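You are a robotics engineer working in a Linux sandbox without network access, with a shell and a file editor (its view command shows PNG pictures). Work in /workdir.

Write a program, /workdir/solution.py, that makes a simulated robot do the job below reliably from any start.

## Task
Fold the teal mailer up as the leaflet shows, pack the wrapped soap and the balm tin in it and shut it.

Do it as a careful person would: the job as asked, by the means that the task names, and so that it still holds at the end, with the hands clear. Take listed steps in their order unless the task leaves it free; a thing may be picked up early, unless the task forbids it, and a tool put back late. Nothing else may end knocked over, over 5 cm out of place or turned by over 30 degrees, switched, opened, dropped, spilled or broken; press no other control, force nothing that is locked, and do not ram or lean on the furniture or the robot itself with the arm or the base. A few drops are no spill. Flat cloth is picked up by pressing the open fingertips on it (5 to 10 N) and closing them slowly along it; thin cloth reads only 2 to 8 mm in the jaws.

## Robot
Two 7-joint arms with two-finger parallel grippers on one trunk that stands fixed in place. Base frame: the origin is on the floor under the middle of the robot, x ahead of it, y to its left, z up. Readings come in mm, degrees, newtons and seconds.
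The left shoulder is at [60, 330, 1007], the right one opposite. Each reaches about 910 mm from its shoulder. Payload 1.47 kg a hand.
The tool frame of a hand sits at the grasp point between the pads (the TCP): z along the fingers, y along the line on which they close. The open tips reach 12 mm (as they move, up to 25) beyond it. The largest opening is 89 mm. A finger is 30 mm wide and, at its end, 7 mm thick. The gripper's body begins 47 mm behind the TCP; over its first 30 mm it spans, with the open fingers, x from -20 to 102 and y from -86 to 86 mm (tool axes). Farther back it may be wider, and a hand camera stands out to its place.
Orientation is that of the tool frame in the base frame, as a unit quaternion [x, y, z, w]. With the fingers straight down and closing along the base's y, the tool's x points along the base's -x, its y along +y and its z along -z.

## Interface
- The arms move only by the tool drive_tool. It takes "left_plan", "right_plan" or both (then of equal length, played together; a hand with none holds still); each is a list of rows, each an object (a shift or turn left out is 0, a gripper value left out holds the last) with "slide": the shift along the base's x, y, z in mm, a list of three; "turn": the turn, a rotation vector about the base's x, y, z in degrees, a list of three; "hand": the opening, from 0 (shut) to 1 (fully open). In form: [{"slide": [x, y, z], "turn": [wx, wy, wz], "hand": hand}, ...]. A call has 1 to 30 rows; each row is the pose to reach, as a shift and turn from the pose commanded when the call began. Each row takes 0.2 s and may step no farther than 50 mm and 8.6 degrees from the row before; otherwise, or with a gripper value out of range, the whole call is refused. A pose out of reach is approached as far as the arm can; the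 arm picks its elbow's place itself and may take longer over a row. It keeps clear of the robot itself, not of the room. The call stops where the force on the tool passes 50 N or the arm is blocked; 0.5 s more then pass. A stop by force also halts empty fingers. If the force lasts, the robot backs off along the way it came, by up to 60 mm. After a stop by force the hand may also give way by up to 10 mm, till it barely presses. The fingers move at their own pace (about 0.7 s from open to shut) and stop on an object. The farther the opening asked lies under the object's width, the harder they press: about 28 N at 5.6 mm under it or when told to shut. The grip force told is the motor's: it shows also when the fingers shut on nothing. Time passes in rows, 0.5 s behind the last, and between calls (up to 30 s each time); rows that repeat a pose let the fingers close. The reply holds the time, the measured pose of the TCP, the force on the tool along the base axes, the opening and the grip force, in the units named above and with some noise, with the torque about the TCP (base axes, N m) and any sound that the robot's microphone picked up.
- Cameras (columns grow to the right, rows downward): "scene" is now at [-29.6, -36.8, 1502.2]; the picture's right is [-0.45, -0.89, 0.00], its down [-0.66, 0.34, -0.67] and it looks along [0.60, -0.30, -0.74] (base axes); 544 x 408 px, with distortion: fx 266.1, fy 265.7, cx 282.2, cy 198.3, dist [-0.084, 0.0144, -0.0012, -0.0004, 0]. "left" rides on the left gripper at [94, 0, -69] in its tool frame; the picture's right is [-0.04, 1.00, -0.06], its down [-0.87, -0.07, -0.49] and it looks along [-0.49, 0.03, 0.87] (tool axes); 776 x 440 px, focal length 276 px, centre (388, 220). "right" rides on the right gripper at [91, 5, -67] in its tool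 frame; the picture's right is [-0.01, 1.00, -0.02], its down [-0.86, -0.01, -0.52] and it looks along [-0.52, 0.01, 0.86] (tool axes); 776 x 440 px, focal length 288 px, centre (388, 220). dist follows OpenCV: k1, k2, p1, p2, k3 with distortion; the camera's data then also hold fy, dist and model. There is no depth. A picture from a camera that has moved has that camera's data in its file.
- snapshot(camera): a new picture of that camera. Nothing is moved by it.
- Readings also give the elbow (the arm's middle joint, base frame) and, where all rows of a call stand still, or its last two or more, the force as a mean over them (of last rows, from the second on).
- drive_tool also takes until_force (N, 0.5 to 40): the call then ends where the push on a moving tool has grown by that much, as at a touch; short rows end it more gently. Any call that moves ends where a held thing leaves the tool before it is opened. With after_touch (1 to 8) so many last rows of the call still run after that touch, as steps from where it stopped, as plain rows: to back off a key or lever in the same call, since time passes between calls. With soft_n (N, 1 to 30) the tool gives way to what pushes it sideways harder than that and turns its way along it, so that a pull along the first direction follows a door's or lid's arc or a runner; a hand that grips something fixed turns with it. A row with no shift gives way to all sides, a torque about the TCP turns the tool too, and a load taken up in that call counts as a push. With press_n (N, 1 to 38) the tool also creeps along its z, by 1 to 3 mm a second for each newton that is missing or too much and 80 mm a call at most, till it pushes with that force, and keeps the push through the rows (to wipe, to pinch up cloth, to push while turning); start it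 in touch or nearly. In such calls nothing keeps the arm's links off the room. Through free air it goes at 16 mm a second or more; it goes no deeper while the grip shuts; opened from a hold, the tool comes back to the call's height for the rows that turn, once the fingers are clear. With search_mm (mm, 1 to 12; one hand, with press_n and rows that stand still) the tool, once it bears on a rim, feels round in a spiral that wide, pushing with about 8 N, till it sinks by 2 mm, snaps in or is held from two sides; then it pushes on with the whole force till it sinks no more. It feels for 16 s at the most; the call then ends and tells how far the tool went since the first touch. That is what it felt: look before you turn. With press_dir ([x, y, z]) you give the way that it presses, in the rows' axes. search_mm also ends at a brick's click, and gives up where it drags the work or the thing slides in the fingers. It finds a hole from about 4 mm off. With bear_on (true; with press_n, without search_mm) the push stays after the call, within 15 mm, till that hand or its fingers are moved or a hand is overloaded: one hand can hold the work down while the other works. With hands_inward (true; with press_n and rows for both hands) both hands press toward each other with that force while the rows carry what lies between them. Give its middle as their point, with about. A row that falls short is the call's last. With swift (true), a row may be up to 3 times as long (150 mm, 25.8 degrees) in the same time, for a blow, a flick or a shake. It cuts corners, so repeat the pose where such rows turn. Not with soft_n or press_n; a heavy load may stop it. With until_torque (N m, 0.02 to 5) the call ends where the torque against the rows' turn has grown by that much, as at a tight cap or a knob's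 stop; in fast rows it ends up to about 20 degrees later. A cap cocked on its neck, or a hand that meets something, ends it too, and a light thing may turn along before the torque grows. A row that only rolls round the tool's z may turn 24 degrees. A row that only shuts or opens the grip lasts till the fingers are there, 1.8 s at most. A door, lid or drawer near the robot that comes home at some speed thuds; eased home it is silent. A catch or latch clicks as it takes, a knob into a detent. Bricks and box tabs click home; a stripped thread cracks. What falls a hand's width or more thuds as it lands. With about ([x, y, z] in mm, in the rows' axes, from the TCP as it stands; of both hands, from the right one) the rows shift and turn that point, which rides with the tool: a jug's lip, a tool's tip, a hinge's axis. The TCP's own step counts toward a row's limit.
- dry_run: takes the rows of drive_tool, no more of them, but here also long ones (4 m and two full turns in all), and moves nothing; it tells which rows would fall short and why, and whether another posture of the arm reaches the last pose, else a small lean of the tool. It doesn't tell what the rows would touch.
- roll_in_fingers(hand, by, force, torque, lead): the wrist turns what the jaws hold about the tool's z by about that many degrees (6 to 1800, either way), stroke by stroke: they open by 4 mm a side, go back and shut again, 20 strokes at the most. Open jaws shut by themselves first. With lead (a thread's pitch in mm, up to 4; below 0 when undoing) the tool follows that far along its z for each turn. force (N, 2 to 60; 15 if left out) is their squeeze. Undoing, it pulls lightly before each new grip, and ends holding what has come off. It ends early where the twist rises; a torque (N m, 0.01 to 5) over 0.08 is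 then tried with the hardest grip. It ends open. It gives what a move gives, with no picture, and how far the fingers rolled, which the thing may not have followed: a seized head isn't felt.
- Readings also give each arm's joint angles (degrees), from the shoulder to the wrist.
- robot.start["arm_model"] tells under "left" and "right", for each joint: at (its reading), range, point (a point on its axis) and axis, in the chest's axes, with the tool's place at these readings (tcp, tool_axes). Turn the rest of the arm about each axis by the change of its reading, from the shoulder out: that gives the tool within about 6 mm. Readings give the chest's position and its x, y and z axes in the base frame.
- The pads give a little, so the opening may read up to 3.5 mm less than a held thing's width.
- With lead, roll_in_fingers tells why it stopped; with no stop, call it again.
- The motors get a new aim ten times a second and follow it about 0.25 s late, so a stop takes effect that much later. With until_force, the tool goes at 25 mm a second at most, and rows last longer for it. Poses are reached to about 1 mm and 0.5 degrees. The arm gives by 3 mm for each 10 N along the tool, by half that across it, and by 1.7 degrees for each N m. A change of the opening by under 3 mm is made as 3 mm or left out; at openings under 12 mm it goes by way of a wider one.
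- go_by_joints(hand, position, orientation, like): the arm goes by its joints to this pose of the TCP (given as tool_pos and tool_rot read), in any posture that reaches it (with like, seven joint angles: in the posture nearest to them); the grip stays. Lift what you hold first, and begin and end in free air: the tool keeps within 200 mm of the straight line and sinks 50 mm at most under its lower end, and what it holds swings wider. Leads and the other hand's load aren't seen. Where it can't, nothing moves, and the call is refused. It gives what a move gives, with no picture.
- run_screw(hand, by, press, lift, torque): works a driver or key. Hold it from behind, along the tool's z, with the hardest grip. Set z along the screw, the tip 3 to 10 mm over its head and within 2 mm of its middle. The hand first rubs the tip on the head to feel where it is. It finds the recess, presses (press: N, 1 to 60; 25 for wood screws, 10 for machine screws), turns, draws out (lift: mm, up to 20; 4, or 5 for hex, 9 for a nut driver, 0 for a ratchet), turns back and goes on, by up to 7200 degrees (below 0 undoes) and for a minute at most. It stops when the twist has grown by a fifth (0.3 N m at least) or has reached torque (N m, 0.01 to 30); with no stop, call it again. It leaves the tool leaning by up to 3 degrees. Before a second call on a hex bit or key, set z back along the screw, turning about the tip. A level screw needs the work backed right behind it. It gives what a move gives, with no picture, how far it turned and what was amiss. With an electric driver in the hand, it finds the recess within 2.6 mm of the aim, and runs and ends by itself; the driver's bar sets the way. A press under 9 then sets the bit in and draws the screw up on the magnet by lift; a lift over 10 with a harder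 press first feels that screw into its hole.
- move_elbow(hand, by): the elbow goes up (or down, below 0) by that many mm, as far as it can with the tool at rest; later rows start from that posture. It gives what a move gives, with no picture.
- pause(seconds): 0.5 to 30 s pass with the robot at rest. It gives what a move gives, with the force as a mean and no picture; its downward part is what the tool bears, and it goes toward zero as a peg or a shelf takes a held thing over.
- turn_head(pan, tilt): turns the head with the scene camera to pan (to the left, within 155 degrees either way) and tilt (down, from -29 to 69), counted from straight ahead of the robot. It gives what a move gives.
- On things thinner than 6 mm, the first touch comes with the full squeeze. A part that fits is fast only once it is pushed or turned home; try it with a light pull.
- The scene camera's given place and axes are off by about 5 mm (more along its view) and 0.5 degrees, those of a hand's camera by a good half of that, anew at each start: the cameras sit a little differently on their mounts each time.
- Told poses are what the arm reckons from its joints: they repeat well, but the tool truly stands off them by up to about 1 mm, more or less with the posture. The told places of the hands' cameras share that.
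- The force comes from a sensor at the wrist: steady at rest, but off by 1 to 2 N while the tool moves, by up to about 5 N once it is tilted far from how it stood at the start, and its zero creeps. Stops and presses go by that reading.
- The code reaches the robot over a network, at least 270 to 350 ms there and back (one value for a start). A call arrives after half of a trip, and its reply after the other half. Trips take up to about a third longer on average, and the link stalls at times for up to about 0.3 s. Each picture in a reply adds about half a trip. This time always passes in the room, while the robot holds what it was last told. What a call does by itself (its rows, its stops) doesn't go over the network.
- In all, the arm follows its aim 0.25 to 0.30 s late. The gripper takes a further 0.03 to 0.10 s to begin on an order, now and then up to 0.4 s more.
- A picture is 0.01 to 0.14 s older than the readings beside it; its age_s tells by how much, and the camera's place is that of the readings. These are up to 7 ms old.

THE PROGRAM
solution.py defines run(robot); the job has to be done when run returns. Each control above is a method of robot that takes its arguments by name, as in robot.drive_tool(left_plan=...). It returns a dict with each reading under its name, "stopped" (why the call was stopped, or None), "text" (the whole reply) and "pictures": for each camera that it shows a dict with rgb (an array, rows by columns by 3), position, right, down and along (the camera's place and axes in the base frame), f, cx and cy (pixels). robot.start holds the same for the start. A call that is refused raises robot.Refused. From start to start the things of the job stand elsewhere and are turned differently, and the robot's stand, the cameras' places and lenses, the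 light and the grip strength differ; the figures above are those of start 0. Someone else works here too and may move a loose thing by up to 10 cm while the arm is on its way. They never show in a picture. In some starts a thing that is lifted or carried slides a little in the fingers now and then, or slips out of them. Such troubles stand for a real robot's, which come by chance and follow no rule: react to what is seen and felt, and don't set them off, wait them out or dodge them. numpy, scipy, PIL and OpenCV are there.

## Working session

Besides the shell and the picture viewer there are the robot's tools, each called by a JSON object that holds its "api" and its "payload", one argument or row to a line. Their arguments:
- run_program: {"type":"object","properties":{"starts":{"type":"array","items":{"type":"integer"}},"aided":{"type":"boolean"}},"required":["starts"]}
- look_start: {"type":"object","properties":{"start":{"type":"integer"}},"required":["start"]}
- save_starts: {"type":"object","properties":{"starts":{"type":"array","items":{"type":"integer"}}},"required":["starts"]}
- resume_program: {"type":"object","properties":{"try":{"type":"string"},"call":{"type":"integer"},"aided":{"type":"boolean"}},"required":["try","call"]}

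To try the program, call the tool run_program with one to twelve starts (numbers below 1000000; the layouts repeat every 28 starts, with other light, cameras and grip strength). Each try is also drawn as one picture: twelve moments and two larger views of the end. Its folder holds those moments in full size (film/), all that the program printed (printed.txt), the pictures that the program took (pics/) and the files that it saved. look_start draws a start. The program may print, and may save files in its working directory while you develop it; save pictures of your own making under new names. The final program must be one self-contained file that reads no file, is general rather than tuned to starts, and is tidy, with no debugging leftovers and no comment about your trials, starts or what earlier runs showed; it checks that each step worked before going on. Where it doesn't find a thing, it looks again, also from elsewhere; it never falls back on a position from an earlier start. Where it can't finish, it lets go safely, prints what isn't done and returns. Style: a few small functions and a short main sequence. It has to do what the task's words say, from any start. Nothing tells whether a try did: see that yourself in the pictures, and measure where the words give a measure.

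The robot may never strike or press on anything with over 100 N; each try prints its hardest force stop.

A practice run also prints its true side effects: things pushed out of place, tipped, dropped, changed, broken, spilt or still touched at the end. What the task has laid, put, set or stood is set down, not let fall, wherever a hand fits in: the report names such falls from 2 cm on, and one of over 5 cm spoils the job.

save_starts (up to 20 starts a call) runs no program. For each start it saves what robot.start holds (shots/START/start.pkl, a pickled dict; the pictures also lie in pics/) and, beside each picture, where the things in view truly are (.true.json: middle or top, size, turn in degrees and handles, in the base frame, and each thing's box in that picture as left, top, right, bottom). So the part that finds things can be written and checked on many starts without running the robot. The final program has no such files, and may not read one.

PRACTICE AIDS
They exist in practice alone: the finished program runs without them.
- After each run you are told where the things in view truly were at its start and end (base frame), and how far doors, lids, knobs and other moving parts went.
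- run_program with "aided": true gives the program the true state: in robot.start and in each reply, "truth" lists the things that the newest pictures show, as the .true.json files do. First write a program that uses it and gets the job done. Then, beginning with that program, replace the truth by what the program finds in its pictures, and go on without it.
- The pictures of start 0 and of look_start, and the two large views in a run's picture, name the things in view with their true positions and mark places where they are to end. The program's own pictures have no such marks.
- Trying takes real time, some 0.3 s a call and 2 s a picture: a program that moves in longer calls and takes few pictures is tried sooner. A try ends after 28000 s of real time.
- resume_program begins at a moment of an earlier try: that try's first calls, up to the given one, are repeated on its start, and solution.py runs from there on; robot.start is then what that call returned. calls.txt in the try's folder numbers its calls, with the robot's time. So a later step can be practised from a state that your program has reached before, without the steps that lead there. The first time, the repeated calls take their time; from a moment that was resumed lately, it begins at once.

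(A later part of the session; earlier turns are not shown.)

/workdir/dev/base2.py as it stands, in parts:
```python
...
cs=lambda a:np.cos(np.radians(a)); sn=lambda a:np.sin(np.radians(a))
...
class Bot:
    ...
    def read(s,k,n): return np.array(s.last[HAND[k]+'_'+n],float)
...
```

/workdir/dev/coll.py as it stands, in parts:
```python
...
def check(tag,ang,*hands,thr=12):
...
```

```bash
cd /workdir && cat dev/kin.py dev/base2.py dev/steps.py dev/e1.py
```

```text
import numpy as np
from scipy.spatial.transform import Rotation as Rot
class Chain:
    def __init__(s,start,h):
        m=start['arm_model'][h]
        s.q0=np.array(m['at']); s.lim=np.array(m['range']); s.axis=np.array(m['axis'],float)
        s.axis/=np.linalg.norm(s.axis,axis=1)[:,None]
        o=np.array(start['chest position'])
        s.point=np.array(m['point'])+o; s.tcp=np.array(m['tcp'])+o; s.R0=np.array(m['tool_axes']).T
        s.K=[np.cross(np.eye(3),a) for a in s.axis]
    def fk(s,q):
        R=np.eye(3); t=np.zeros(3); P=[];W=[]
        for a,K,p,d in zip(s.axis,s.K,s.point,np.radians(q-s.q0)):
            P.append(R@p+t); W.append(R@a)
            Q=np.eye(3)+np.sin(d)*K+(1-np.cos(d))*K@K
            t=t+R@(p-Q@p); R=R@Q
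        return R@s.tcp+t,R@s.R0,np.array(P),np.array(W)
    def ik(s,p,R,q,pref=None,w=(0,0,1,0,.3,0,0.05),it=60):
        q=np.array(q,float); Rm=R.as_matrix(); w=np.array(w); pref=np.zeros(7) if pref is None else np.array(pref)
        for i in range(it):
            x,Q,P,W=s.fk(q)
            e=np.r_[(p-x)/300,Rot.from_matrix(Rm@Q.T).as_rotvec()]
            J=np.vstack([np.cross(W,x-P).T/300,W.T])
            Ji=J.T@np.linalg.inv(J@J.T+1e-3*np.eye(6))
            dq=Ji@e+(i<it-8)*0.3*(np.eye(7)-np.linalg.pinv(J)@J)@(w*np.radians(pref-q))
            dq*=min(1,0.4/(np.abs(dq).max()+1e-9))
            q=np.clip(q+np.degrees(dq),s.lim[:,0]+2,s.lim[:,1]-2); q[3]=max(q[3],28)
        return q,np.linalg.norm(e)*300
import pickle,re
A=lambda *v: np.array(v,float)
cs=lambda a:np.cos(np.radians(a)); sn=lambda a:np.sin(np.radians(a))
HAND={1:'right',-1:'left'}
def tip_reach(opening):
    y=opening/2-8.95
    return np.sqrt(55**2-y*y)-30.0
def rotz(a): return Rot.from_euler('z',a,degrees=True)
def tcp(v):
    """v: tips' middle xyz, camera azimuth, lean towards x and y, opening"""
    R=Rot.from_rotvec([-v[5],v[4],0],degrees=True)*rotz(v[3])*Rot.from_euler('x',180,degrees=True)
    return v[:3]-R.apply([0,0,tip_reach(max(v[6],0))]),R
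class Bot:
    def __init__(s,robot):
        s.r=robot; s.last=robot.start; s.cmd={}; s.v={}; s.T={}; s.verbose=False
        if 'left_tool_pos' not in s.last: s.last=robot.pause(seconds=0.5)
        s.note(robot.start)
        s.o=np.zeros(3); s.yaw=0
        if 'arm_model' in robot.start: s.ch={k:Chain(robot.start,h) for k,h in HAND.items()}
        for k in HAND: s.sync(k)
    def note(s,r):
        s.fresh=set()
        tr=r.get('truth') or []
        if isinstance(tr,dict): tr=tr.get('things',[])
        for t in tr: s.T[t['name']]=t; s.fresh.add(t['name'])
    def read(s,k,n): return np.array(s.last[HAND[k]+'_'+n],float)
    def sync(s,k,turn=True):
        p=s.read(k,'tool_pos'); R=Rot.from_quat(s.read(k,'tool_rot')) if turn else s.cmd[k][1]
        s.cmd[k]=(p,R)
        up=-R.apply([0,0,1]); h=np.hypot(*up[:2]); lean=up[:2]/max(h,1e-9)*np.degrees(np.arctan2(h,up[2]))
        x=(Rot.from_rotvec([lean[1],-lean[0],0],degrees=True)*R).apply([1,0,0])
        az=np.degrees(np.arctan2(p[1]+330*k,p[0]-60)) if k not in s.v else s.v[k][3]
        cam=az+(np.degrees(np.arctan2(x[1],x[0]))-az+180)%360-180
        o=s.v[k][6] if k in s.v else float(s.read(k,'opening'))*(s.read(k,'opening')>1)
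        s.v[k]=np.r_[p+R.apply([0,0,tip_reach(o)]),cam,lean,o]
    def W(s,k,p,cam,lean=(0,0),o=0):
        """pose of hand k, written as for the right hand"""
        F=rotz(s.yaw)
        return np.r_[s.o+F.apply([k*p[0],p[1],p[2]]),s.yaw+90+k*(cam-90),F.apply([k*lean[0],lean[1],0])[:2],o]
    def tip(s,k):
        p=s.read(k,'tool_pos')+Rot.from_quat(s.read(k,'tool_rot')).apply([0,0,tip_reach(s.read(k,'opening'))])
        return rotz(-s.yaw).apply(p-s.o)*(k,1,1)
    def force(s,k): return rotz(-s.yaw).apply(s.read(k,'ft_force'))*(k,1,1)
    def go(s,k,*path,**kw): return s.move({k:path},**kw)
    def move(s,paths,step=30,deg=8,tag='',**kw):
        N=max(len(v) for v in paths.values())
        rows={k:[s.v[k]] for k in paths}
        for i in range(N):
            d={k:v[min(i,len(v)-1)]-rows[k][-1] for k,v in paths.items()}
            n=int(np.ceil(max([1]+[max(np.linalg.norm(e[:3])/step,(abs(e[3])+np.linalg.norm(e[4:6]))/deg) for e in d.values()])))
            for k in rows: rows[k]+=[rows[k][-1]+d[k]*j/n for j in range(1,n+1)]
        a=1
        while a<len(next(iter(rows.values()))):
            plan={}
            for k in rows:
                p0,R0=s.cmd[k]; L=plan[HAND[k]+'_plan']=[]
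                for v,u in zip(rows[k][a:a+30],rows[k][a-1:]):
                    p,R=tcp(v); L.append(dict(slide=(p-p0).tolist(),turn=(R*R0.inv()).as_rotvec(degrees=True).tolist()))
                    if abs(v[6]-u[6])>1e-6: L[-1]['hand']=float(np.clip(v[6]/88.8,0,1))
            s.last=s.r.drive_tool(**plan,**kw); s.note(s.last)
            odd=[l for l in s.last['text'].split('\n') if not l.startswith(('left_','right_','chest','head','clock','left joints','right joints','stops so far','hardest press')) and 'changed by as much' not in l and 'push stays' not in l]
            for k in rows:
                s.v[k]=rows[k][a:a+30][-1]; s.cmd[k]=tcp(s.v[k])
                if s.last['stopped'] or 'press_n' in kw: s.sync(k,False)
            if odd: print('   !',' | '.join(odd)[:260])
            if 'left the tool' in (s.last['stopped'] or ''):
                a+=int(re.search(r'in row (\d+)',s.last['text']).group(1))-1; continue
            a+=30
            if any('leant' in l or 'reach' in l for l in odd) or (s.last['stopped'] and 'until_force' not in kw): s.verbose=True; s.say('EXIT',list(rows)); raise SystemExit
            if s.last['stopped']: break
        if tag: s.say(tag,list(rows))
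        return s.last
    def say(s,tag,ks=()):
        ab=lambda n:''.join(w[0] for w in n.split()[2:])
        print(f"{s.last.get('clock')} {tag}",*[f"{HAND[k][0]}{np.round(s.tip(k),1).tolist()} F{np.round(s.force(k),1).tolist()} o{s.read(k,'opening'):.0f}".replace(', ',',')+(f" q{np.round(s.read(k,'joint angles')).astype(int).tolist()}".replace(', ',',') if s.verbose else '') for k in ks],
          ' '.join(f"{ab(n)}={s.T[n]['now']:.0f}" for n in sorted(s.fresh) if 'now' in s.T[n] and n.startswith('teal') and abs(s.T[n]['now'])>=1),
          *([f"M{s.T['teal mailer']['centre']} {s.T['teal mailer']['yaw']} t{s.T['teal mailer']['tilt']}".replace('.0','').replace(', ',',')] if 'teal mailer' in s.fresh else []))
    def pause(s,t,tag='',ks=()):
        s.last=s.r.pause(seconds=t); s.note(s.last)
        if tag: s.say(tag,ks)
    def snap(s,c,name=None):
        r=s.r.snapshot(camera=c); s.note(r)
        if name: pickle.dump((r,{k:v for k,v in s.last.items() if k!='pictures'}),open(name+'.pkl','wb'))
        return r
    def joints(s,k,v):
        p,R=tcp(v); az=np.degrees(np.arctan2(p[1]+330*k,p[0]-60))
        q,e=s.ch[k].ik(p,R,[k*az,10,0,110,0,60,-k*(v[3]-az)])
        s.last=s.r.go_by_joints(hand=HAND[k],position=p.tolist(),orientation=R.as_quat().tolist(),like=q.tolist()); s.note(s.last); s.v[k]=np.r_[v[:6],s.v[k][6]]; s.sync(k)
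        print('joints',k,q.round().tolist(),round(e,1),s.read(k,'joint angles').round().tolist(),s.last['stopped'])
    def fr(s):
        m=s.T['teal mailer']; s.o=A(*m['centre'][:2],m['foot_top_z'][0]); s.yaw=m['yaw']
    def ang(s,n): return s.T['teal mailer '+n]['now']
    def up(s,k,z,**kw):
        v=s.v[k].copy(); v[2]=s.o[2]+z; s.go(k,v,**kw); s.sync(k)
    def travel(s,k,v,z):
        if s.v[k][2]<s.o[2]+z-5: s.up(k,z)
        b=v.copy(); b[2]=max(b[2],s.o[2]+z)
        s.go(k,b,b,v,v); s.sync(k)
    def hold(s,k,p,cam,lean,z=100,o=0,n=35):
        s.travel(k,s.W(k,A(*p)+(0,0,14),cam,lean,o),z)
        s.go(k,s.W(k,A(*p)-(0,0,8),cam,lean,o),step=1.5,until_force=3)
        s.go(k,*[s.v[k]]*10,press_n=n,press_dir=[0,0,-1],bear_on=True,soft_n=2)
        s.go(k,*[s.v[k]]*3,press_n=n,press_dir=[0,0,-1],bear_on=True,tag='hold')
    def release(s,k,z=100):
        s.go(k,*[s.v[k]]*8,press_n=1,press_dir=[0,0,-1],soft_n=1,tag='released'); s.up(k,z)
    def look(s,tag='look'): s.snap('scene'); s.fr(); s.say(tag)
def shift(v,d): return v+np.r_[d,0,0,0,0]
DOWN=dict(press_dir=[0,0,-1],bear_on=True)
class Flap:
    def __init__(s,b,k,hinge,out,R,cam,lean=(0,0)):
        s.b,s.k,s.h,s.u,s.R,s.cam,s.lean=b,k,A(*hinge,0),A(*out,0),R,cam,A(*lean); s.z0=0; s.off=0
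    def at(s,x,z,l=0): return s.b.W(s.k,s.h+s.u*(x+15+s.off)+(0,0,z+s.z0),s.cam,s.lean*l)
    def pose(s,a,d,pre):
        x,z=(s.R*cs(a),s.R*sn(a)-d) if a<=90 else ((s.R-d)*cs(a),(s.R-d)*sn(a))
        return s.at(x+1.5*sn(a)-pre,max(z+1.5*(1-cs(a)),min(d,1)),np.clip((a-35)/25,0,1))
    def pry(s,N,top):
        b,k=s.b,s.k; u=s.at(1,0)[:3]-s.at(0,0)[:3]
        b.travel(k,s.at(s.R+8,6),80)
        b.go(k,s.at(s.R+8,-6),step=1,until_force=2)
        b.go(k,b.v[k],b.v[k],shift(b.v[k],-u*(8+N*.5)),step=1,press_n=3,**DOWN,tag='slide')
        for j in range(3):
            f=b.force(k)@s.u
            if f>N-1: break
            b.go(k,shift(b.v[k],-u*(N+1-f)*.7),step=.7,press_n=3,**DOWN,tag='slide')
        s.z0=b.tip(k)[2]; s.off=(b.tip(k)-s.h)@s.u-15-s.R
        for a0 in (0,top/2): b.go(k,*[b.v[k]+s.pose(a,0,0)-s.pose(a0,0,0) for a in a0+np.linspace(0,top/2,14)[1:]],tag='pry')
        b.pause(3)
        b.go(k,s.at(s.R+16,s.R*sn(top/2)),s.at(s.R+16,8),step=10); b.sync(k); b.say('let go')
    def swing(s,a0,a1,d,pre,step=None,tag='swing'):
        aa=np.linspace(a0,a1,int(abs(a1-a0)/3)+2)
        s.b.go(s.k,*[s.pose(a,d,np.interp(a,(15,50),(pre,2))) for a in aa],step=step or s.R/15,tag=tag)
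def back(b):
    f=Flap(b,1,(104,56.5),(0,1),153,75,(15,0))
    f.pry(8,34)
    b.go(1,f.at(f.R+5,1),step=3); f.swing(1,45,5,6); f.swing(45,88,5,6); b.pause(3)
    b.go(1,*[f.pose(a,5,0) for a in range(80,39,-10)],f.at(165,85),step=25,tag='rel')
    b.release(-1); b.hold(-1,(185,0,3),270,(15,-15)); b.look()
    f.off=0
    b.travel(1,f.at(160,50),50)
    f.swing(36,90,32,2); f.swing(90,125,32,2)
    for a in (130,135,140,145): f.swing(a-5,a,32,2)
    b.pause(8,'held',[1])
    b.go(1,*[f.pose(a,32,0) for a in range(140,59,-10)],step=25,tag='rel'); b.look()
def ear(b,k,e):
    ori=(-15,(28,-26)) if e>0 else (0,(15,0))
    Q=lambda x,y,z=24:b.W(k,(x,e*y,z),*ori)
    b.go(k,Q(180,90,65),Q(160,90),Q(136,90)); b.sync(k); b.verbose=True; b.say('behind',[k]); b.verbose=False
    b.go(k,Q(136,70),Q(133,52),Q(121,37),Q(105,26),step=7,tag='90')
    b.go(k,Q(88,23),Q(80,26),step=5,tag='80')
    b.go(k,Q(75,29),step=3,tag='75')
    b.pause(5,'held',[k])
    b.go(k,Q(95,15),Q(140,10,35),Q(175,10,70),step=20,tag='rel')
def side(b,k,h=45):
    v=b.v[-k].copy(); b.go(-k,shift(v,(0,0,h)),step=8,tag='box up')
    def P(a,r,d): return b.W(k,(93+15+r*cs(a),0,h+r*sn(a)-d),0)
    b.travel(k,P(0,137,12),120)
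    b.go(k,P(0,119,12),step=2,tag='push')
    for a0,a1 in ((0,12),(12,24),(24,36),(36,48),(48,70),(70,90),(90,100),(100,108)):
        b.go(k,*[P(a,np.interp(a,(0,40,70),(119,118,118)),np.interp(a,(45,90),(12,18))) for a in np.arange(a0+2,a1+1,2)],tag='swing')
    b.pause(3,'held',[k])
    b.go(k,*[P(a,125,18) for a in range(100,29,-10)],P(30,150,0),step=25,tag='rel')
    b.go(-k,v,step=8,tag='box down')
def roll(b,k,cam=270,lean=(0,0),y=0):
    Q=lambda x,z,o=45:b.W(k,(x,y,z),cam,lean,o)
    def face(f,r=38):
        a=min(90,.65*f); return 93-7*sn(a)-r*sn(f)+1.5*cs(f),60+7*cs(a)+r*cs(f)+1.5*sn(f)+15*sn(-lean[1])
    b.up(k,125); b.go(k,Q(185,125,0),Q(185,90,0)); b.sync(k); b.verbose=True; b.say('',[k]); b.verbose=False
    b.go(k,Q(150,100,0),Q(120,106,0),Q(125,108),Q(125,108),step=8,tag='up')
    b.go(k,*[Q(face(f)[0]+29,face(f)[1]) for f in range(0,46,15)],step=5,tag='45')
    b.go(k,*[Q(face(f)[0]+29,face(f)[1]) for f in range(60,91,15)],step=5,tag='90')
    for f in range(105,151,15):
        x,z=face(f); b.go(k,Q((x+97)/2,z,97-x),step=4,tag=f'{f}')
    b.go(k,Q(82,9,31),step=3,tag='low')
    b.go(k,Q(84,9,24),Q(86,9,17),Q(88,9,10),*[Q(89,9,0)]*3,tag='pinch')
    b.go(k,*[Q(89.5,9,12.5)]*3,tag='ease')
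    b.go(k,*[Q(89.5,9,24)]*3,Q(89.5,75,24),tag='up')
def seat(b,k):
    Q=lambda x,z,o=0:b.W(k,(x,0,z),270,(0,0),o)
    b.go(k,*[Q(87,75)]*3,Q(87,69)); b.go(k,Q(87,55),step=1,until_force=3,tag='touch')
    b.go(k,*[b.v[k]]*6,press_n=8,**DOWN,tag='seat 8')
    b.go(k,*[b.v[k]]*6,press_n=16,press_dir=[0,0,-1],tag='seat 16')
    b.up(k,80)
def hold_wall(b,k):
    Q=lambda x,z,o=0:b.W(k,(x,-10,z),270,(0,-4),o)
    b.go(k,Q(89.5,130,30),*[Q(89.5,80,30)]*3,Q(89.5,25,30),step=15); b.go(k,*[Q(89.5,25,0)]*4,tag='gripped')
def let_wall(b,k):
    v=b.v[k].copy(); v[6]=30; b.go(k,*[v]*4,b.W(k,(90,-20,75),270,(0,-4),30),b.W(k,(120,-20,130),260,(0,-4),30),step=15)
def wing(b,k):
    Q=lambda x,y,z=103:b.W(k,(x,y,z),250,(15,-8),0)
    b.go(k,Q(170,0,120),Q(170,95),Q(120,92)); b.sync(k); b.verbose=True; b.say('behind',[k]); b.verbose=False
    for p in ((124,60),(124,38),(110,22),(97,15),(75,10),(66,13),(61,16)): b.go(k,Q(*p),step=5,tag='wing')
    b.pause(6,'held',[k])
    b.go(k,Q(75,0),Q(110,-15),Q(130,-15,130),step=15,tag='rel')
def hold_ears(b,k):
    Q=lambda x,z,o:b.W(k,(x,0,z),270,(0,0),o)
    b.go(k,Q(98,120,22),Q(98,70,22),Q(98,70,22)); b.go(k,Q(98,18,22),step=8,tag='at ears')
    b.go(k,*[Q(98,17,0)]*4,tag='pinch'); b.go(k,Q(90,17,0),step=3)
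    b.go(k,Q(90,0,0),step=1.5,until_force=12,tag='down')
    b.go(k,*[b.v[k]]*8,press_n=25,press_dir=[0,0,-1],bear_on=True,soft_n=2)
    b.go(k,*[b.v[k]]*3,press_n=25,press_dir=[0,0,-1],bear_on=True,tag='hold')
def spin(b,k,cam,z=165):
    b.up(k,z); v=b.W(k,(150,0,z),cam); u=v.copy(); u[3]=b.v[k][3]; b.go(k,u); b.joints(k,v)
def hold_front(b,k):
    Q=lambda z,o=0:b.W(k,(55+(z-32)*.1,-56.5,z),0,(15,0),o)
    b.go(k,*[Q(80,30)]*3,Q(32,30),step=12); b.go(k,*[Q(32,0)]*4,tag='gripped')
def let_front(b,k):
    v=b.v[k].copy(); v[6]=30; b.go(k,*[v]*4,b.W(k,(62,-58,75),0,(15,0),30),b.W(k,(150,-58,110),0,(5,0),30),step=15)
def run(robot):
    b=Bot(robot); b.look(); b.v[1][6]=0
    k=-1; Q=lambda a,s=130,x=62:b.W(k,(x,56.5+15-s*sn(a)+1.5*cs(a),60+s*cs(a)+1.5*sn(a)),250,(25,0),0)
    b.go(k,b.W(k,(130,85,150),250,(25,0)),Q(-8,90)); b.snap('scene'); b.snap('left'); b.snap('right')
    for a in range(8,45,4):
        r=b.go(k,Q(a,90),step=2,tag=f'lid {a}')
        if np.linalg.norm(b.force(k))>11: break
    b.snap('left'); b.snap('right'); b.look()
```

```bash
cd /workdir && cat dev/model.py dev/coll.py dev/vis.py; cat /tmp/show2.py; cat /tmp/k1.py; cat /tmp/c1.py
```

```text
def rect(x0, x1, y0, y1):
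    return [(x0, y0), (x1, y0), (x1, y1), (x0, y1)]


def mirrored(half):
    return half + [(-x, y) for x, y in half[::-1]]


# The cut of the card. name: (parent, direction from its crease outwards, place of the crease, outline)
PANELS = {
    'base': (None, (0, 1), 0, rect(-93, 93, -56.5, 56.5)),
    'front': ('base', (0, -1), 56.5, mirrored([(4, -104.5), (9, -108.5), (11, -114.7), (90, -114.7), (90, -56.5)])),
    'back': ('base', (0, 1), 56.5, rect(-90, 90, 56.5, 115.3)),
    'lid': ('back', (0, 1), 115.3, rect(-82, 82, 115.3, 224)),
    'tuck': ('lid', (0, 1), 224, mirrored([(77, 224), (77, 257), (74.3, 267), (67, 274.3), (57, 277)])),
}
for k in (1, -1):
    for name, parent, crease, outline in [
        ('front ear', 'front', 90, [(90, -60), (141.5, -60), (141.5, -97), (116, -111.5), (90, -112)]),
        ('back ear', 'back', 90, [(90, 60), (141.5, 60), (141.5, 97), (116, 111.5), (90, 112)]),
        ('outer', 'base', 93, rect(93, 151.5, -57.5, 57.5)),
        ('top', ('outer', k), 151.5, rect(151.5, 158.5, -55, 55)),
        ('inner', ('top', k), 158.5, [(158.5, -53), (215, -50), (215, 50), (158.5, 53)]),
        ('wing', 'lid', 82, [(82, 118), (89, 118.7), (99, 123), (111, 133), (121, 146), (132, 164), (132, 200), (82, 216)]),
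    ]:
        PANELS[name, k] = (parent, (k, 0), crease, [(k * x, y) for x, y in outline])


def placings(angles):
    """For each panel the turn and shift that take it from the flat card to its folded place."""
    out = {None: (np.eye(3), np.zeros(3))}
    for name, (parent, (ux, uy), crease, _) in PANELS.items():
        turn = Rot.from_rotvec(np.radians(angles.get(name, 0)) * np.array([uy, -ux, 0])).as_matrix()
        point = np.array([ux * crease, uy * crease, 1.5])
        R, t = out[parent]
        out[name] = (R @ turn, t + R @ (point - turn @ point))
    return out
import numpy as np, cv2
from scipy.spatial.transform import Rotation as Rot
from scipy.spatial import cKDTree
exec(open('/workdir/dev/kin.py').read()); exec(open('/workdir/dev/base2.py').read()); exec(open('/workdir/dev/model.py').read())
def box(x,y,z,s=3):
    g=np.stack(np.meshgrid(*[np.linspace(a,b,int(abs(b-a)/s)+2) for a,b in(x,y,z)],indexing='ij'),-1)
    return np.vstack([g[i].reshape(-1,3) for i in(0,-1)]+[g[:,i].reshape(-1,3) for i in(0,-1)]+[g[:,:,i].reshape(-1,3) for i in(0,-1)])
from functools import lru_cache
@lru_cache(None)
def hand(o):
    t=tip_reach(o); h=o/2
    fing=np.vstack([box((-15,15),(s*h,s*(h+w)),(t-a,t-b),2) for s in(1,-1) for w,a,b in((6.5,0,8),(12.5,8,42))])
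    body=[box((-15,15),(s*h,s*(h+w)),(t-a,t-b),2) for s in(1,-1) for w,a,b in((16,40,43),(19,43,46),(22,46,49),(25,49,52),(28,52,55),(33,55,70))]
    body+=[box((-60,-30),(-12,12),(-118,-150))]
    body+=[box((-21,21),(-47,47),(-47,-80)),box((-37,37),(-50,50),(-80,-150))]
    a=np.linspace(0,6.28,60); body+=[np.c_[45*np.cos(a),45*np.sin(a),0*a+z] for z in range(-150,-290,-5)]
    return dict(finger=fing,body=np.vstack(body),cam=np.vstack([box((78,105),(-25,25),(-55,-88)),box((30,90),(-15,15),(-85,-130))]))
def hpts(k,p,cam,lean=(0,0),o=0):
    p,R=tcp(np.r_[k*p[0],p[1],p[2],90+k*(cam-90),k*lean[0],lean[1],o])
    return {n:p+R.apply(v) for n,v in hand(o).items()}
FL={}
for n,(_,_,_,o) in PANELS.items():
    o=np.array(o,np.float32); g=np.stack(np.meshgrid(np.arange(-216,217,2.),np.arange(-116,280,2.)),-1).reshape(-1,2)
    g=g[(g>=o.min(0)-1).all(1)&(g<=o.max(0)+1).all(1)]
    g=g[[cv2.pointPolygonTest(o,tuple(map(float,q)),False)>=0 for q in g]]; FL[n]=np.c_[g,0*g[:,0]+1.5]
def check(tag,ang,*hands,thr=12):
    T=placings(ang); out=[]; H=[hpts(*h) for h in hands]
    for h,hp in zip(hands,H):
        for part,P in hp.items():
            tr=cKDTree(P)
            if P[:,2].min()<thr and part!='finger': out.append(f'{h[0]}{part}-table {P[:,2].min():.0f}')
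            for n in PANELS:
                d=tr.query(FL[n]@T[n][0].T+T[n][1],distance_upper_bound=thr+2)[0].min()-1.5
                if d<thr: out.append(f"{h[0]}{part}-{n if isinstance(n,str) else n[0]+str(n[1])} {d:.0f}")
    if len(H)==2: out.append('hands %.0f'%cKDTree(np.vstack(list(H[0].values()))).query(np.vstack(list(H[1].values()))[::3])[0].min())
    print(tag,'; '.join(out))
import numpy as np, cv2, pickle
def proj(c,P):
    d=np.asarray(P,float)-c['position']
    z=d@c['along']; x=d@c['right']/z; y=d@c['down']/z
    if 'dist' in c:
        k1,k2,p1,p2,k3=c['dist']; r2=x*x+y*y; k=1+k1*r2+k2*r2**2+k3*r2**3
        x,y=x*k+2*p1*x*y+p2*(r2+2*x*x), y*k+p1*(r2+2*y*y)+2*p2*x*y
    u=c['cx']+c['f']*x; v=c['cy']+c.get('fy',c['f'])*y
    u=np.where(z>1,u,-1e4)
    return np.stack([u,v],-1)
def ortho(c,centre,yaw,z,xr,yr,s):
    a=np.radians(yaw); X=np.array([np.cos(a),np.sin(a),0]); Y=np.array([-np.sin(a),np.cos(a),0])
    xs=np.arange(xr[0],xr[1],1/s); ys=np.arange(yr[1],yr[0],-1/s)
    gx,gy=np.meshgrid(xs,ys)
    P=np.array([centre[0],centre[1],z])+gx[...,None]*X+gy[...,None]*Y
    uv=proj(c,P).astype(np.float32)-0.5
    return cv2.remap(c['rgb'],uv[...,0],uv[...,1],cv2.INTER_CUBIC)
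def load(f,cam):
    return pickle.load(open(f,'rb'))[0]['pictures'][cam]
import json,glob
def truth(s):
    seen={}
    for f in glob.glob(f'/workdir/shots/{s}/pics/*.true.json'):
        for t in json.load(open(f))['things']: seen[t['name']]=t
    return seen
def start(s): return pickle.load(open(f'/workdir/shots/{s}/start.pkl','rb'))
import json,sys,glob,pickle
names=set()
for s in range(28):
    seen={}
    for f in glob.glob(f'shots/{s}/pics/*.true.json'):
        for t in json.load(open(f))['things']:
            t.pop('box',None); seen[t['name']]=t
    names|=set(seen)
    d=pickle.load(open(f'shots/{s}/start.pkl','rb'))
    def g(n):
        t=seen.get(n)
        if not t: return f'{n[:6]} none'
        return f"{n[:6]} {[int(v) for v in t['centre']]} {[int(v) for v in t['size']]} y{t['yaw']:.0f}"
    print(s,g('teal mailer'),'|',g('wrapped soap'),'|',g('balm tin'),'|',g('scrap tin')[:26], d['head pan, tilt'])
print(names)
import sys; sys.path.insert(0,'/workdir/dev')
from vis import *
exec(open('/workdir/dev/kin.py').read()); exec(open('/workdir/dev/base2.py').read())
st=start(16); ch={k:Chain(st,h) for k,h in HAND.items()}
print(ch[1].lim.tolist())
class F: pass
def sim(k,o,yaw,poses):
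    f=F(); f.o=A(*o,740); f.yaw=yaw
    vs=[Bot.W(f,k,*p) for p in poses]; v=vs[0]
    p,R=tcp(v); az=np.degrees(np.arctan2(p[1]+330*k,p[0]-60))
    q,e=ch[k].ik(p,R,[k*az,10,0,110,0,60,-k*(v[3]-az)]); out=[]
    for a,c in zip([vs[0]]+vs,vs):
        for t in np.linspace(0,1,8): q,e=ch[k].ik(*tcp(a+(c-a)*t),q,w=np.zeros(7),it=6)
        P=ch[k].fk(q)[2]
        out.append(f'{q.round().astype(int).tolist()} e{e:.0f} el{P[3].round().astype(int).tolist()} wr{P[5].round().astype(int).tolist()}')
    return out
if __name__=='__main__':
  for o,yaw in (((480,-189),-112),((530,-120),-105),((540,-200),-110),((560,0),-90)):
    for k in (1,-1):
        r=sim(k,o,yaw,[((82,56.5-66*sn(a)-33*cs(a),60+66*cs(a)-33*sn(a)),270,(0,-a),0) for a in (4,25,35,45)])
        print(o,yaw,k); print('\n'.join('   '+x for x in r))
exec(open('/workdir/dev/coll.py').read())
box_={'front':90,'back':88,'lid':4}
for k in (1,-1):
    for n in('front ear','back ear','outer','top','inner'): box_[n,k]=90
for cam,lean in ((250,(15,-8)),(0,(8,-15))):
  for be,p in ((0,(120,78,103)),(45,(128,35,103)),(90,(97,15,103)),(120,(75,5,103)),(138,(62,10,103))):
    check(f'wing {cam} {be}',{**box_,('wing',-1):be},(-1,p,cam,lean,0),(1,(89.5,-10,25),270,(0,-6),10),thr=10)
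for l in (0,6,10,14):
    w=59; 
    check(f'tin {l}',box_,(1,(38,2,11+w/2*sn(l)),270,(-l,-8),w+5),thr=14)
    w=54
    check(f'soap {l}',box_,(1,(-42,2,11+w/2*sn(l)),270,(l,-8),w+5),thr=14)
```

```bash
cd /workdir && python3 /tmp/show2.py; ls runs | tail -5; ls runs/052_start16 runs/052_start16/pics | head -40
```

```text
0 teal m [549, -199, 743] [186, 113, 3] y-97 | wrappe [693, -447, 751] [81, 52, 18] y5 | balm t [452, -505, 751] [57, 57, 18] y14 | scrap  [573, 130, 755] [11 [-27.0, 48.0]
1 teal m [590, -203, 746] [186, 113, 3] y-38 | wrappe [683, -433, 755] [78, 50, 20] y-142 | balm t [419, -312, 753] [58, 58, 17] y-85 | scrap  [408, 132, 759] [11 [-22.9, 48.4]
2 teal m [552, -203, 749] [186, 113, 3] y-92 | wrappe [588, -474, 757] [73, 47, 20] y12 | balm t [713, -414, 756] [57, 57, 17] y142 | scrap  [441, 123, 762] [12 [-25.9, 48.8]
3 teal m [540, 92, 737] [186, 113, 3] y-59 | wrappe [655, -165, 745] [79, 50, 20] y-114 | balm t [850, -34, 744] [58, 58, 18] y33 | scrap  [422, 423, 749] [11 [-4.7, 49.2]
4 teal m [526, -72, 733] [186, 113, 3] y9 | wrappe [498, -321, 742] [74, 47, 20] y-169 | balm t [343, -248, 741] [55, 55, 19] y-134 | scrap  none [-14.9, 55.9]
5 teal m [528, -193, 745] [186, 113, 3] y-53 | wrappe [465, -381, 753] [84, 54, 19] y8 | balm t [525, -454, 753] [51, 51, 18] y-59 | scrap  [436, 167, 757] [11 [-20.8, 52.8]
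6 teal m [417, -156, 736] [186, 113, 3] y-122 | wrappe [411, -508, 744] [82, 53, 19] y-30 | balm t [586, -508, 744] [56, 56, 18] y9 | scrap  [362, 104, 749] [10 [-26.2, 55.2]
7 teal m [400, -107, 732] [186, 113, 3] y-91 | wrappe [539, -270, 740] [79, 51, 19] y1 | balm t [492, -392, 740] [53, 53, 19] y86 | scrap  none [-14.3, 57.6]
8 teal m [453, -254, 748] [186, 113, 3] y-112 | wrappe [553, -550, 756] [82, 52, 18] y-98 | balm t [446, -587, 756] [54, 54, 18] y76 | scrap  [391, 16, 761] [121 [-35.3, 53.4]
9 teal m [440, -144, 736] [186, 113, 3] y-23 | wrappe [599, -393, 744] [80, 51, 18] y-100 | balm t [501, -371, 744] [55, 55, 19] y-4 | scrap  [381, 176, 749] [11 [-18.3, 54.8]
10 teal m [578, -21, 749] [186, 113, 3] y-121 | wrappe [547, -400, 756] [84, 54, 18] y-138 | balm t [526, -306, 756] [54, 54, 18] y23 | scrap  [451, 221, 761] [12 [-24.5, 51.3]
11 teal m [416, -54, 749] [186, 113, 3] y-61 | wrappe [678, -199, 756] [78, 50, 18] y153 | balm t [646, -386, 757] [52, 52, 19] y66 | scrap  none [-12.9, 54.6]
12 teal m [540, -237, 736] [186, 113, 3] y-33 | wrappe [503, -470, 745] [73, 47, 20] y-63 | balm t [650, -497, 744] [54, 54, 18] y26 | scrap  [403, 78, 749] [107 [-26.9, 50.5]
13 teal m [489, -284, 735] [186, 113, 3] y19 | wrappe [454, -496, 743] [81, 52, 19] y-10 | balm t [591, -544, 742] [56, 56, 18] y-35 | scrap  [381, 55, 747] [117 [-38.0, 41.7]
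14 teal m [455, -230, 736] [186, 113, 3] y-91 | wrappe [630, -450, 744] [84, 54, 19] y-6 | balm t [364, -426, 743] [52, 52, 17] y76 | scrap  none [-23.3, 51.4]
15 teal m [439, -208, 744] [186, 113, 3] y-157 | wrappe [281, -604, 752] [78, 50, 20] y-46 | balm t [309, -459, 751] [55, 55, 17] y39 | scrap  [449, 83, 756] [114 [-33.2, 56.2]
16 teal m [493, -183, 734] [186, 113, 3] y-96 | wrappe [441, -495, 742] [81, 52, 19] y11 | balm t [528, -449, 742] [56, 56, 19] y-9 | scrap  [518, 116, 746] [10 [-34.1, 54.3]
17 teal m [422, -265, 736] [186, 113, 3] y-107 | wrappe [402, -581, 744] [82, 52, 19] y-55 | balm t [501, -508, 743] [54, 54, 17] y-176 | scrap  [416, 69, 749] [112 [-32.9, 53.6]
18 teal m [542, -187, 749] [186, 113, 3] y-115 | wrappe [390, -528, 757] [80, 51, 19] y14 | balm t [584, -447, 757] [58, 58, 18] y-13 | scrap  [421, 49, 761] [117 [-28.4, 51.0]
19 teal m [498, -192, 737] [186, 113, 3] y165 | wrappe [504, -565, 745] [82, 53, 18] y164 | balm t [644, -545, 744] [58, 58, 17] y26 | scrap  [454, 66, 750] [124 [-28.4, 51.2]
20 teal m [468, -221, 737] [186, 113, 3] y14 | wrappe [392, -458, 746] [73, 47, 20] y18 | balm t [500, -425, 746] [57, 57, 19] y-59 | scrap  [405, 129, 751] [12 [-28.8, 54.4]
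21 teal m [562, 138, 735] [186, 113, 3] y-34 | wrappe [809, -56, 743] [82, 53, 19] y170 | balm t [606, -74, 742] [55, 55, 17] y-16 | scrap  [407, 440, 748] [12 [7.5, 49.2]
22 teal m [427, -111, 751] [186, 113, 3] y-50 | wrappe [523, -420, 759] [83, 54, 19] y179 | balm t [398, -471, 758] [58, 58, 18] y-79 | scrap  none [-30.3, 57.0]
23 teal m [533, -110, 734] [186, 113, 3] y-33 | wrappe [417, -313, 743] [83, 53, 20] y-116 | balm t [486, -447, 741] [53, 53, 18] y10 | scrap  [457, 189, 746] [12 [-24.6, 54.9]
24 teal m [581, -227, 743] [186, 113, 3] y-16 | wrappe [601, -432, 751] [84, 54, 18] y-109 | balm t [719, -472, 752] [56, 56, 19] y-134 | scrap  [460, 144, 756] [12 [-26.9, 48.1]
25 teal m [426, -178, 734] [186, 113, 3] y-9 | wrappe [329, -422, 742] [79, 51, 18] y-90 | balm t [429, -355, 742] [59, 59, 17] y171 | scrap  none [-30.9, 57.2]
26 teal m [423, -229, 751] [186, 113, 3] y-1 | wrappe [461, -442, 758] [80, 51, 18] y-62 | balm t [312, -469, 759] [58, 58, 19] y21 | scrap  [410, 184, 763] [11 [-28.9, 54.5]
27 teal m [533, 164, 739] [186, 113, 3] y-53 | wrappe [650, -151, 747] [84, 54, 19] y-42 | balm t [809, -22, 747] [53, 53, 19] y107 | scrap  [390, 464, 752] [10 [0.8, 50.3]
{'teal mailer right inner wall', 'teal mailer right wall top', 'scrap tin', 'teal mailer left back ear', 'teal mailer left front ear', 'teal mailer right back ear', 'teal mailer front wall', 'knurled top nut', 'teal mailer left lid wing', 'teal mailer inside', 'chrome handle', 'wrapped soap', 'teal mailer lid', 'balm tin', 'teal mailer right front ear', 'teal mailer left inner wall', 'chrome dome', 'teal mailer left wall top', 'teal mailer tuck flap', 'teal mailer right lid wing', 'teal mailer', 'teal mailer right outer wall', 'teal mailer back wall', 'teal mailer left outer wall'}
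048_start16
049_start16
050_start16
051_start16
052_start16
runs/052_start16:
calls.txt
film
film.png
pics
printed.txt
solution.py

runs/052_start16/pics:
384_scene.json
384_scene.png
385_scene.json
385_scene.png
387_scene.json
387_scene.png
388_left.json
388_left.png
389_right.json
389_right.png
399_left.json
399_left.png
400_right.json
400_right.png
401_scene.json
401_scene.png
```

View /tmp/lay.png

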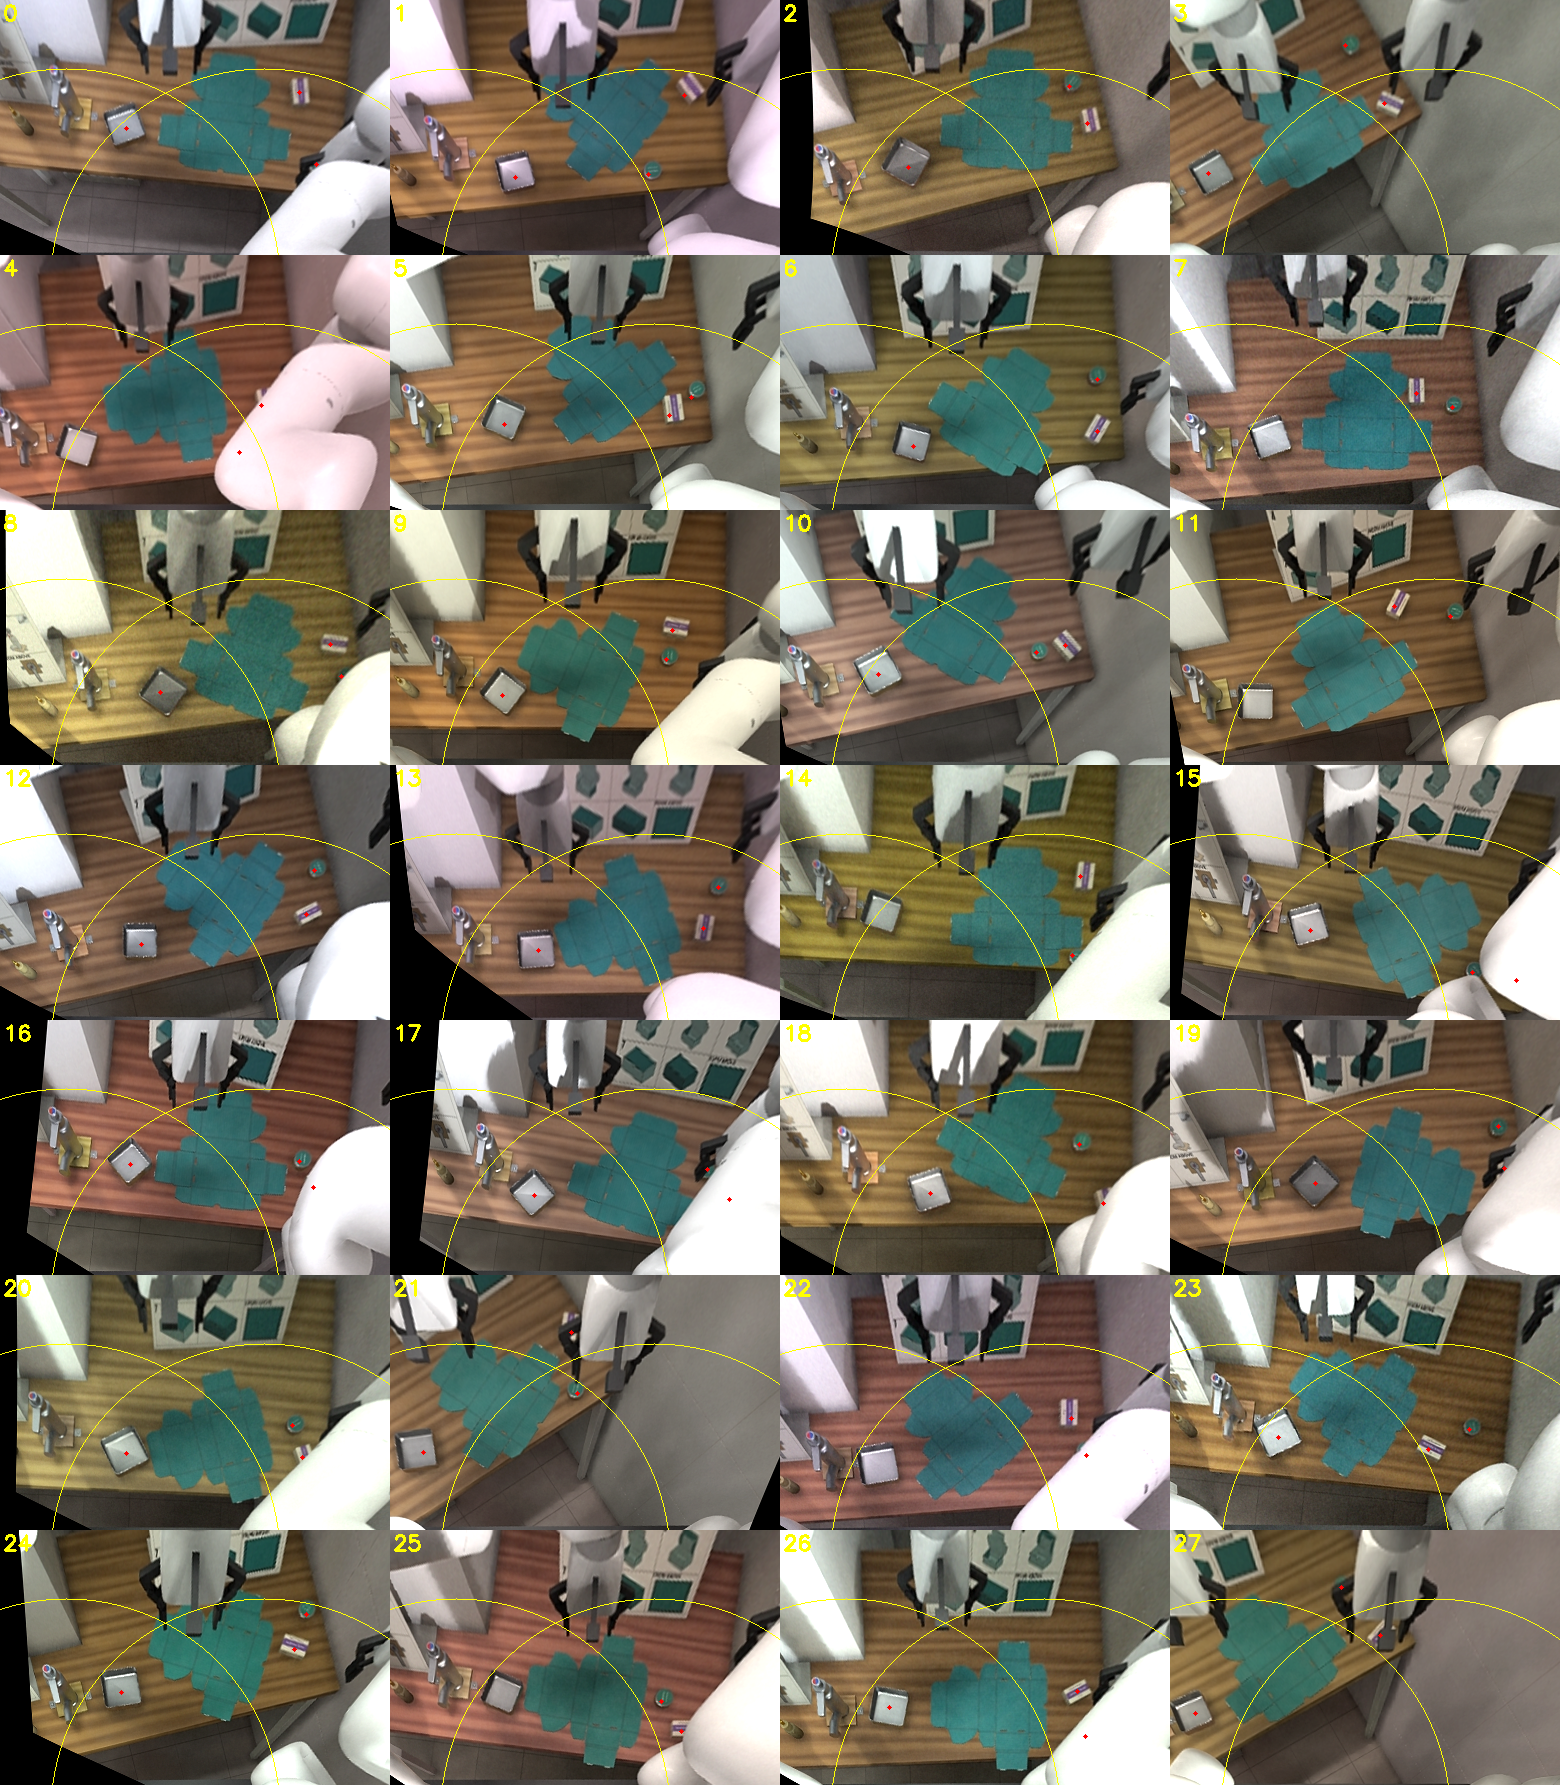

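```bash
cd /workdir && cat > /tmp/c2.py <<'E'
exec(open('/workdir/dev/coll.py').read())
box_={'front':90,'back':88,'lid':4}
for k in (1,-1):
    for n in('front ear','back ear','outer','top','inner'): box_[n,k]=90
    box_['wing',k]=79
def P(a,s=66,w=33,x=82): return (x,56.5-s*sn(a)-w*cs(a),60+s*cs(a)-w*sn(a))
check('open',box_,(1,P(4,68,x=86),270,(0,-4),30),(-1,P(4,68,x=86),270,(0,-4),30))
for a in (25,40,45,50):
  check(f'a{a}',{**box_,'lid':a+2,('wing',1):90,('wing',-1):90},(1,P(a,70),270,(0,-a),3),(-1,P(a,70),270,(0,-a),3),thr=8)
a=45
B={**box_,'lid':a+2,('wing',1):90,('wing',-1):90}
for s in (90,110,130,170):
  check(f'out{s}',B,(1,P(a,s,33),270,(0,-a),20),(-1,P(a,70),270,(0,-a),3),thr=8)
for x in (0,20,40):
  check(f'over{x}',B,(1,(x,-60,166),0,(10,0),0),(-1,P(a,70),270,(0,-a),3),thr=8)
  check(f'over{x} L out',B,(1,(x,-60,166),0,(10,0),0),(-1,P(a,115),270,(0,-a),20),thr=8)
B={**box_,'lid':57,'tuck':105,('wing',1):90,('wing',-1):90}
for l in (10,20,30):
  check(f'hold {l}',B,(1,(0,-66,80),0,(10,0),0),(-1,(93,30,62+7*sn(l)),270,(l,0),0),thr=8)
  check(f'hold cam0 {l}',B,(1,(0,-66,80),0,(10,0),0),(-1,(101,30,62),0,(0,0),0),thr=8)
E
python3 /tmp/c2.py; tail -12 runs/051_start16/printed.txt; sed -n 1,12p runs/052_start16/printed.txt
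```

```text
open 1finger-wing1 8; 1body-tuck 11; -1finger-wing-1 8; -1body-tuck 11; hands 72
a25 1finger-wing1 0; -1finger-wing-1 0; hands 64
a40 1finger-wing1 0; -1finger-wing-1 0; hands 64
a45 1finger-wing1 0; -1finger-wing-1 0; hands 64
a50 1finger-top1 7; 1finger-wing1 0; -1finger-top-1 7; -1finger-wing-1 0; hands 64
out90 -1finger-wing-1 0; hands 64
out110 -1finger-wing-1 0; hands 64
out130 -1finger-wing-1 0; hands 64
out170 -1finger-wing-1 0; hands 67
over0 1finger-tuck -1; -1finger-wing-1 0; hands 19
over0 L out 1finger-tuck -1; hands 25
over20 1finger-tuck -1; -1finger-wing-1 0; hands 39
over20 L out 1finger-tuck -1; hands 44
over40 1finger-tuck -1; -1finger-wing-1 0; hands 58
over40 L out 1finger-tuck -1; hands 62
hold 10 1finger-tuck 7; 1body-lid 8; 1body-tuck 8; -1finger-lid -1; -1finger-back ear-1 6; -1finger-outer-1 3; -1finger-top-1 2; -1finger-inner-1 4; -1finger-wing-1 -1; hands 46
hold cam0 10 1finger-tuck 7; 1body-lid 8; 1body-tuck 8; -1finger-lid 3; -1finger-back ear-1 5; -1finger-outer-1 2; -1finger-top-1 1; -1finger-inner-1 2; -1finger-wing-1 3; hands 42
hold 20 1finger-tuck 7; 1body-lid 8; 1body-tuck 8; -1finger-lid 1; -1finger-back ear-1 7; -1finger-outer-1 4; -1finger-top-1 3; -1finger-inner-1 6; -1finger-wing-1 0; hands 65
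hold cam0 20 1finger-tuck 7; 1body-lid 8; 1body-tuck 8; -1finger-lid 3; -1finger-back ear-1 5; -1finger-outer-1 2; -1finger-top-1 1; -1finger-inner-1 2; -1finger-wing-1 3; hands 42
hold 30 1finger-tuck 7; 1body-lid 8; 1body-tuck 8; -1finger-lid 3; -1finger-outer-1 5; -1finger-top-1 4; -1finger-wing-1 3; hands 83
hold cam0 30 1finger-tuck 7; 1body-lid 8; 1body-tuck 8; -1finger-lid 3; -1finger-back ear-1 5; -1finger-outer-1 2; -1finger-top-1 1; -1finger-inner-1 2; -1finger-wing-1 3; hands 42
639.4 wing l[123.9,59.7,103.7] F[-0.5,1.5,0.0] o0 bw=91 fw=90 liw=88 llw=7 low=90 lwt=91 l=6 rfe=90 riw=90 rlw=79 row=90 rwt=89 M[478,-187,735] -111 t1
641.2 wing l[124.8,39.5,103.5] F[-0.2,3.5,0.3] o0 fw=91 lfe=90 liw=88 llw=26 low=90 lwt=91 l=7 rfe=90 riw=90 rlw=79 row=90 rwt=89 M[477,-186,735] -110 t1
643.0 wing l[110.7,22.1,102.8] F[0.8,2.0,0.8] o0 fw=91 lfe=90 liw=88 llw=65 low=90 lwt=91 l=7 rfe=90 riw=90 rlw=79 row=90 rwt=89 M[478,-188,735] -111 t1
644.5 wing l[97.5,14.9,103.0] F[1.5,1.8,0.5] o0 fw=91 lfe=90 liw=88 llw=84 low=90 lwt=91 l=7 rfe=90 riw=90 rlw=79 row=90 rwt=89 M[479,-188,735] -112 t1
646.3 wing l[75.5,10.2,103.2] F[2.2,0.7,0.2] o0 fw=91 lfe=90 liw=88 llw=116 low=90 lwt=91 l=6 rfe=90 riw=90 rlw=79 row=90 rwt=89 M[479,-189,735] -112 t1
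647.6 wing l[66.4,12.9,103.5] F[1.6,-0.0,0.3] o0 fw=90 lfe=90 liw=88 llw=128 low=90 lwt=91 l=4 rfe=90 riw=90 rlw=79 row=90 rwt=89 M[479,-189,735] -112 t0
648.8 wing l[61.9,15.9,102.8] F[1.5,-0.3,0.7] o0 fw=90 lfe=90 liw=88 llw=135 low=90 lwt=91 l=4 rfe=90 riw=90 row=90 rwt=89 M[479,-189,735] -112 t0
655.7 held l[61.3,15.7,102.8] F[0.9,-0.0,0.5] o0 fw=90 lfe=90 liw=88 llw=135 low=90 lwt=91 l=4 rfe=90 riw=90 row=90 rwt=89 M[479,-189,734] -112 t0
658.1 rel l[130.0,-15.4,131.2] F[-0.3,0.3,0.3] o0 bw=90 fw=90 lfe=90 liw=88 llw=79 low=90 lwt=91 rfe=90 riw=90 rlw=79 row=90 rwt=89 M[479,-189,734] -112 t0
658.1 look bw=90 fw=90 lfe=90 liw=88 llw=79 low=90 lwt=91 rfe=90 riw=90 rlw=79 row=90 rwt=89 M[479,-188,734] -112 t0
   ! left hand out of reach, approached as far as the arm can: row 9 (row 9: the arm is stretched; short by 15.0 mm and 0.0 degrees)
661.4 EXIT l[30.8,75.2,239.3] F[-0.3,0.4,0.2] o0 q[37,62,9,21,10,91,-150] bw=90 fw=90 lfe=90 liw=88 lwt=91 l=4 rfe=90 riw=90 rlw=79 row=90 rwt=89 M[479,-189,734] -112 t0
658.4 look bw=90 fw=90 lfe=90 liw=88 llw=79 low=90 lwt=91 rfe=90 riw=90 rlw=79 row=90 rwt=89 M[479,-188,734] -112 t0
666.2 lid 8 l[61.9,60.9,148.4] F[-0.3,0.8,0.7] o0 bw=90 fw=90 lbe=90 liw=88 llw=79 lwt=91 l=8 rbe=90 riw=90 rlw=79 row=90 rwt=89 M[479,-188,734] -112 t0
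667.8 lid 12 l[62.8,55.3,148.2] F[0.3,3.1,1.0] o0 bw=91 fw=90 lbe=90 liw=88 llw=79 lwt=91 l=8 rbe=90 riw=90 rlw=79 row=90 rwt=89 M[477,-187,735] -111 t0
669.4 lid 16 l[64.2,50.5,148.4] F[1.2,5.4,3.2] o0 bw=91 fw=90 lbe=90 liw=88 llw=79 lwt=91 l=8 rbe=90 riw=90 rlw=78 row=90 rwt=89 M[476,-186,735] -110 t1
671.1 lid 20 l[65.7,46.7,148.5] F[1.8,7.7,3.9] o0 bw=91 fw=90 lbe=90 liw=88 llw=79 lwt=91 l=9 rbe=90 riw=90 rlw=77 row=90 rwt=89 M[475,-184,735] -109 t1
672.7 lid 24 l[67.0,42.4,148.7] F[3.8,8.6,5.4] o0 bw=91 fw=90 lbe=90 liw=88 llw=79 lwt=91 l=9 rbe=90 riw=90 rlw=75 row=90 rwt=89 M[474,-183,735] -108 t1
674.3 lid 28 l[62.5,31.6,141.2] F[0.6,3.6,2.2] o0 bw=91 fw=91 lbe=90 liw=88 llw=79 lwt=91 l=22 rbe=90 riw=90 rlw=49 row=90 rwt=89 M[476,-186,735] -111 t1
676.0 lid 32 l[62.5,28.8,141.1] F[0.4,5.6,5.0] o0 bw=91 fw=91 lbe=90 liw=88 llw=79 lwt=91 l=22 rbe=90 riw=89 rlw=47 row=89 rwt=90 M[477,-186,736] -110 t1
677.6 lid 36 l[63.5,24.7,140.2] F[-0.3,7.7,6.3] o0 bw=91 fw=91 lbe=90 liw=88 llw=79 lwt=91 l=24 rbe=90 riw=87 rlw=44 row=89 rwt=92 M[476,-185,736] -110 t2
679.2 lid 40 l[63.2,21.1,138.3] F[-0.1,9.1,8.6] o0 bw=91 fw=91 lbe=90 liw=87 llw=79 lwt=92 l=26 rbe=90 riw=84 rlw=39 row=90 rwt=95 M[476,-185,736] -110 t2
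679.2 look bw=91 fw=91 lbe=90 liw=86 llw=79 low=90 lwt=93 l=27 riw=84 rlw=38 row=90 rwt=95 tf=-2 M[476,-185,736] -110 t1
```

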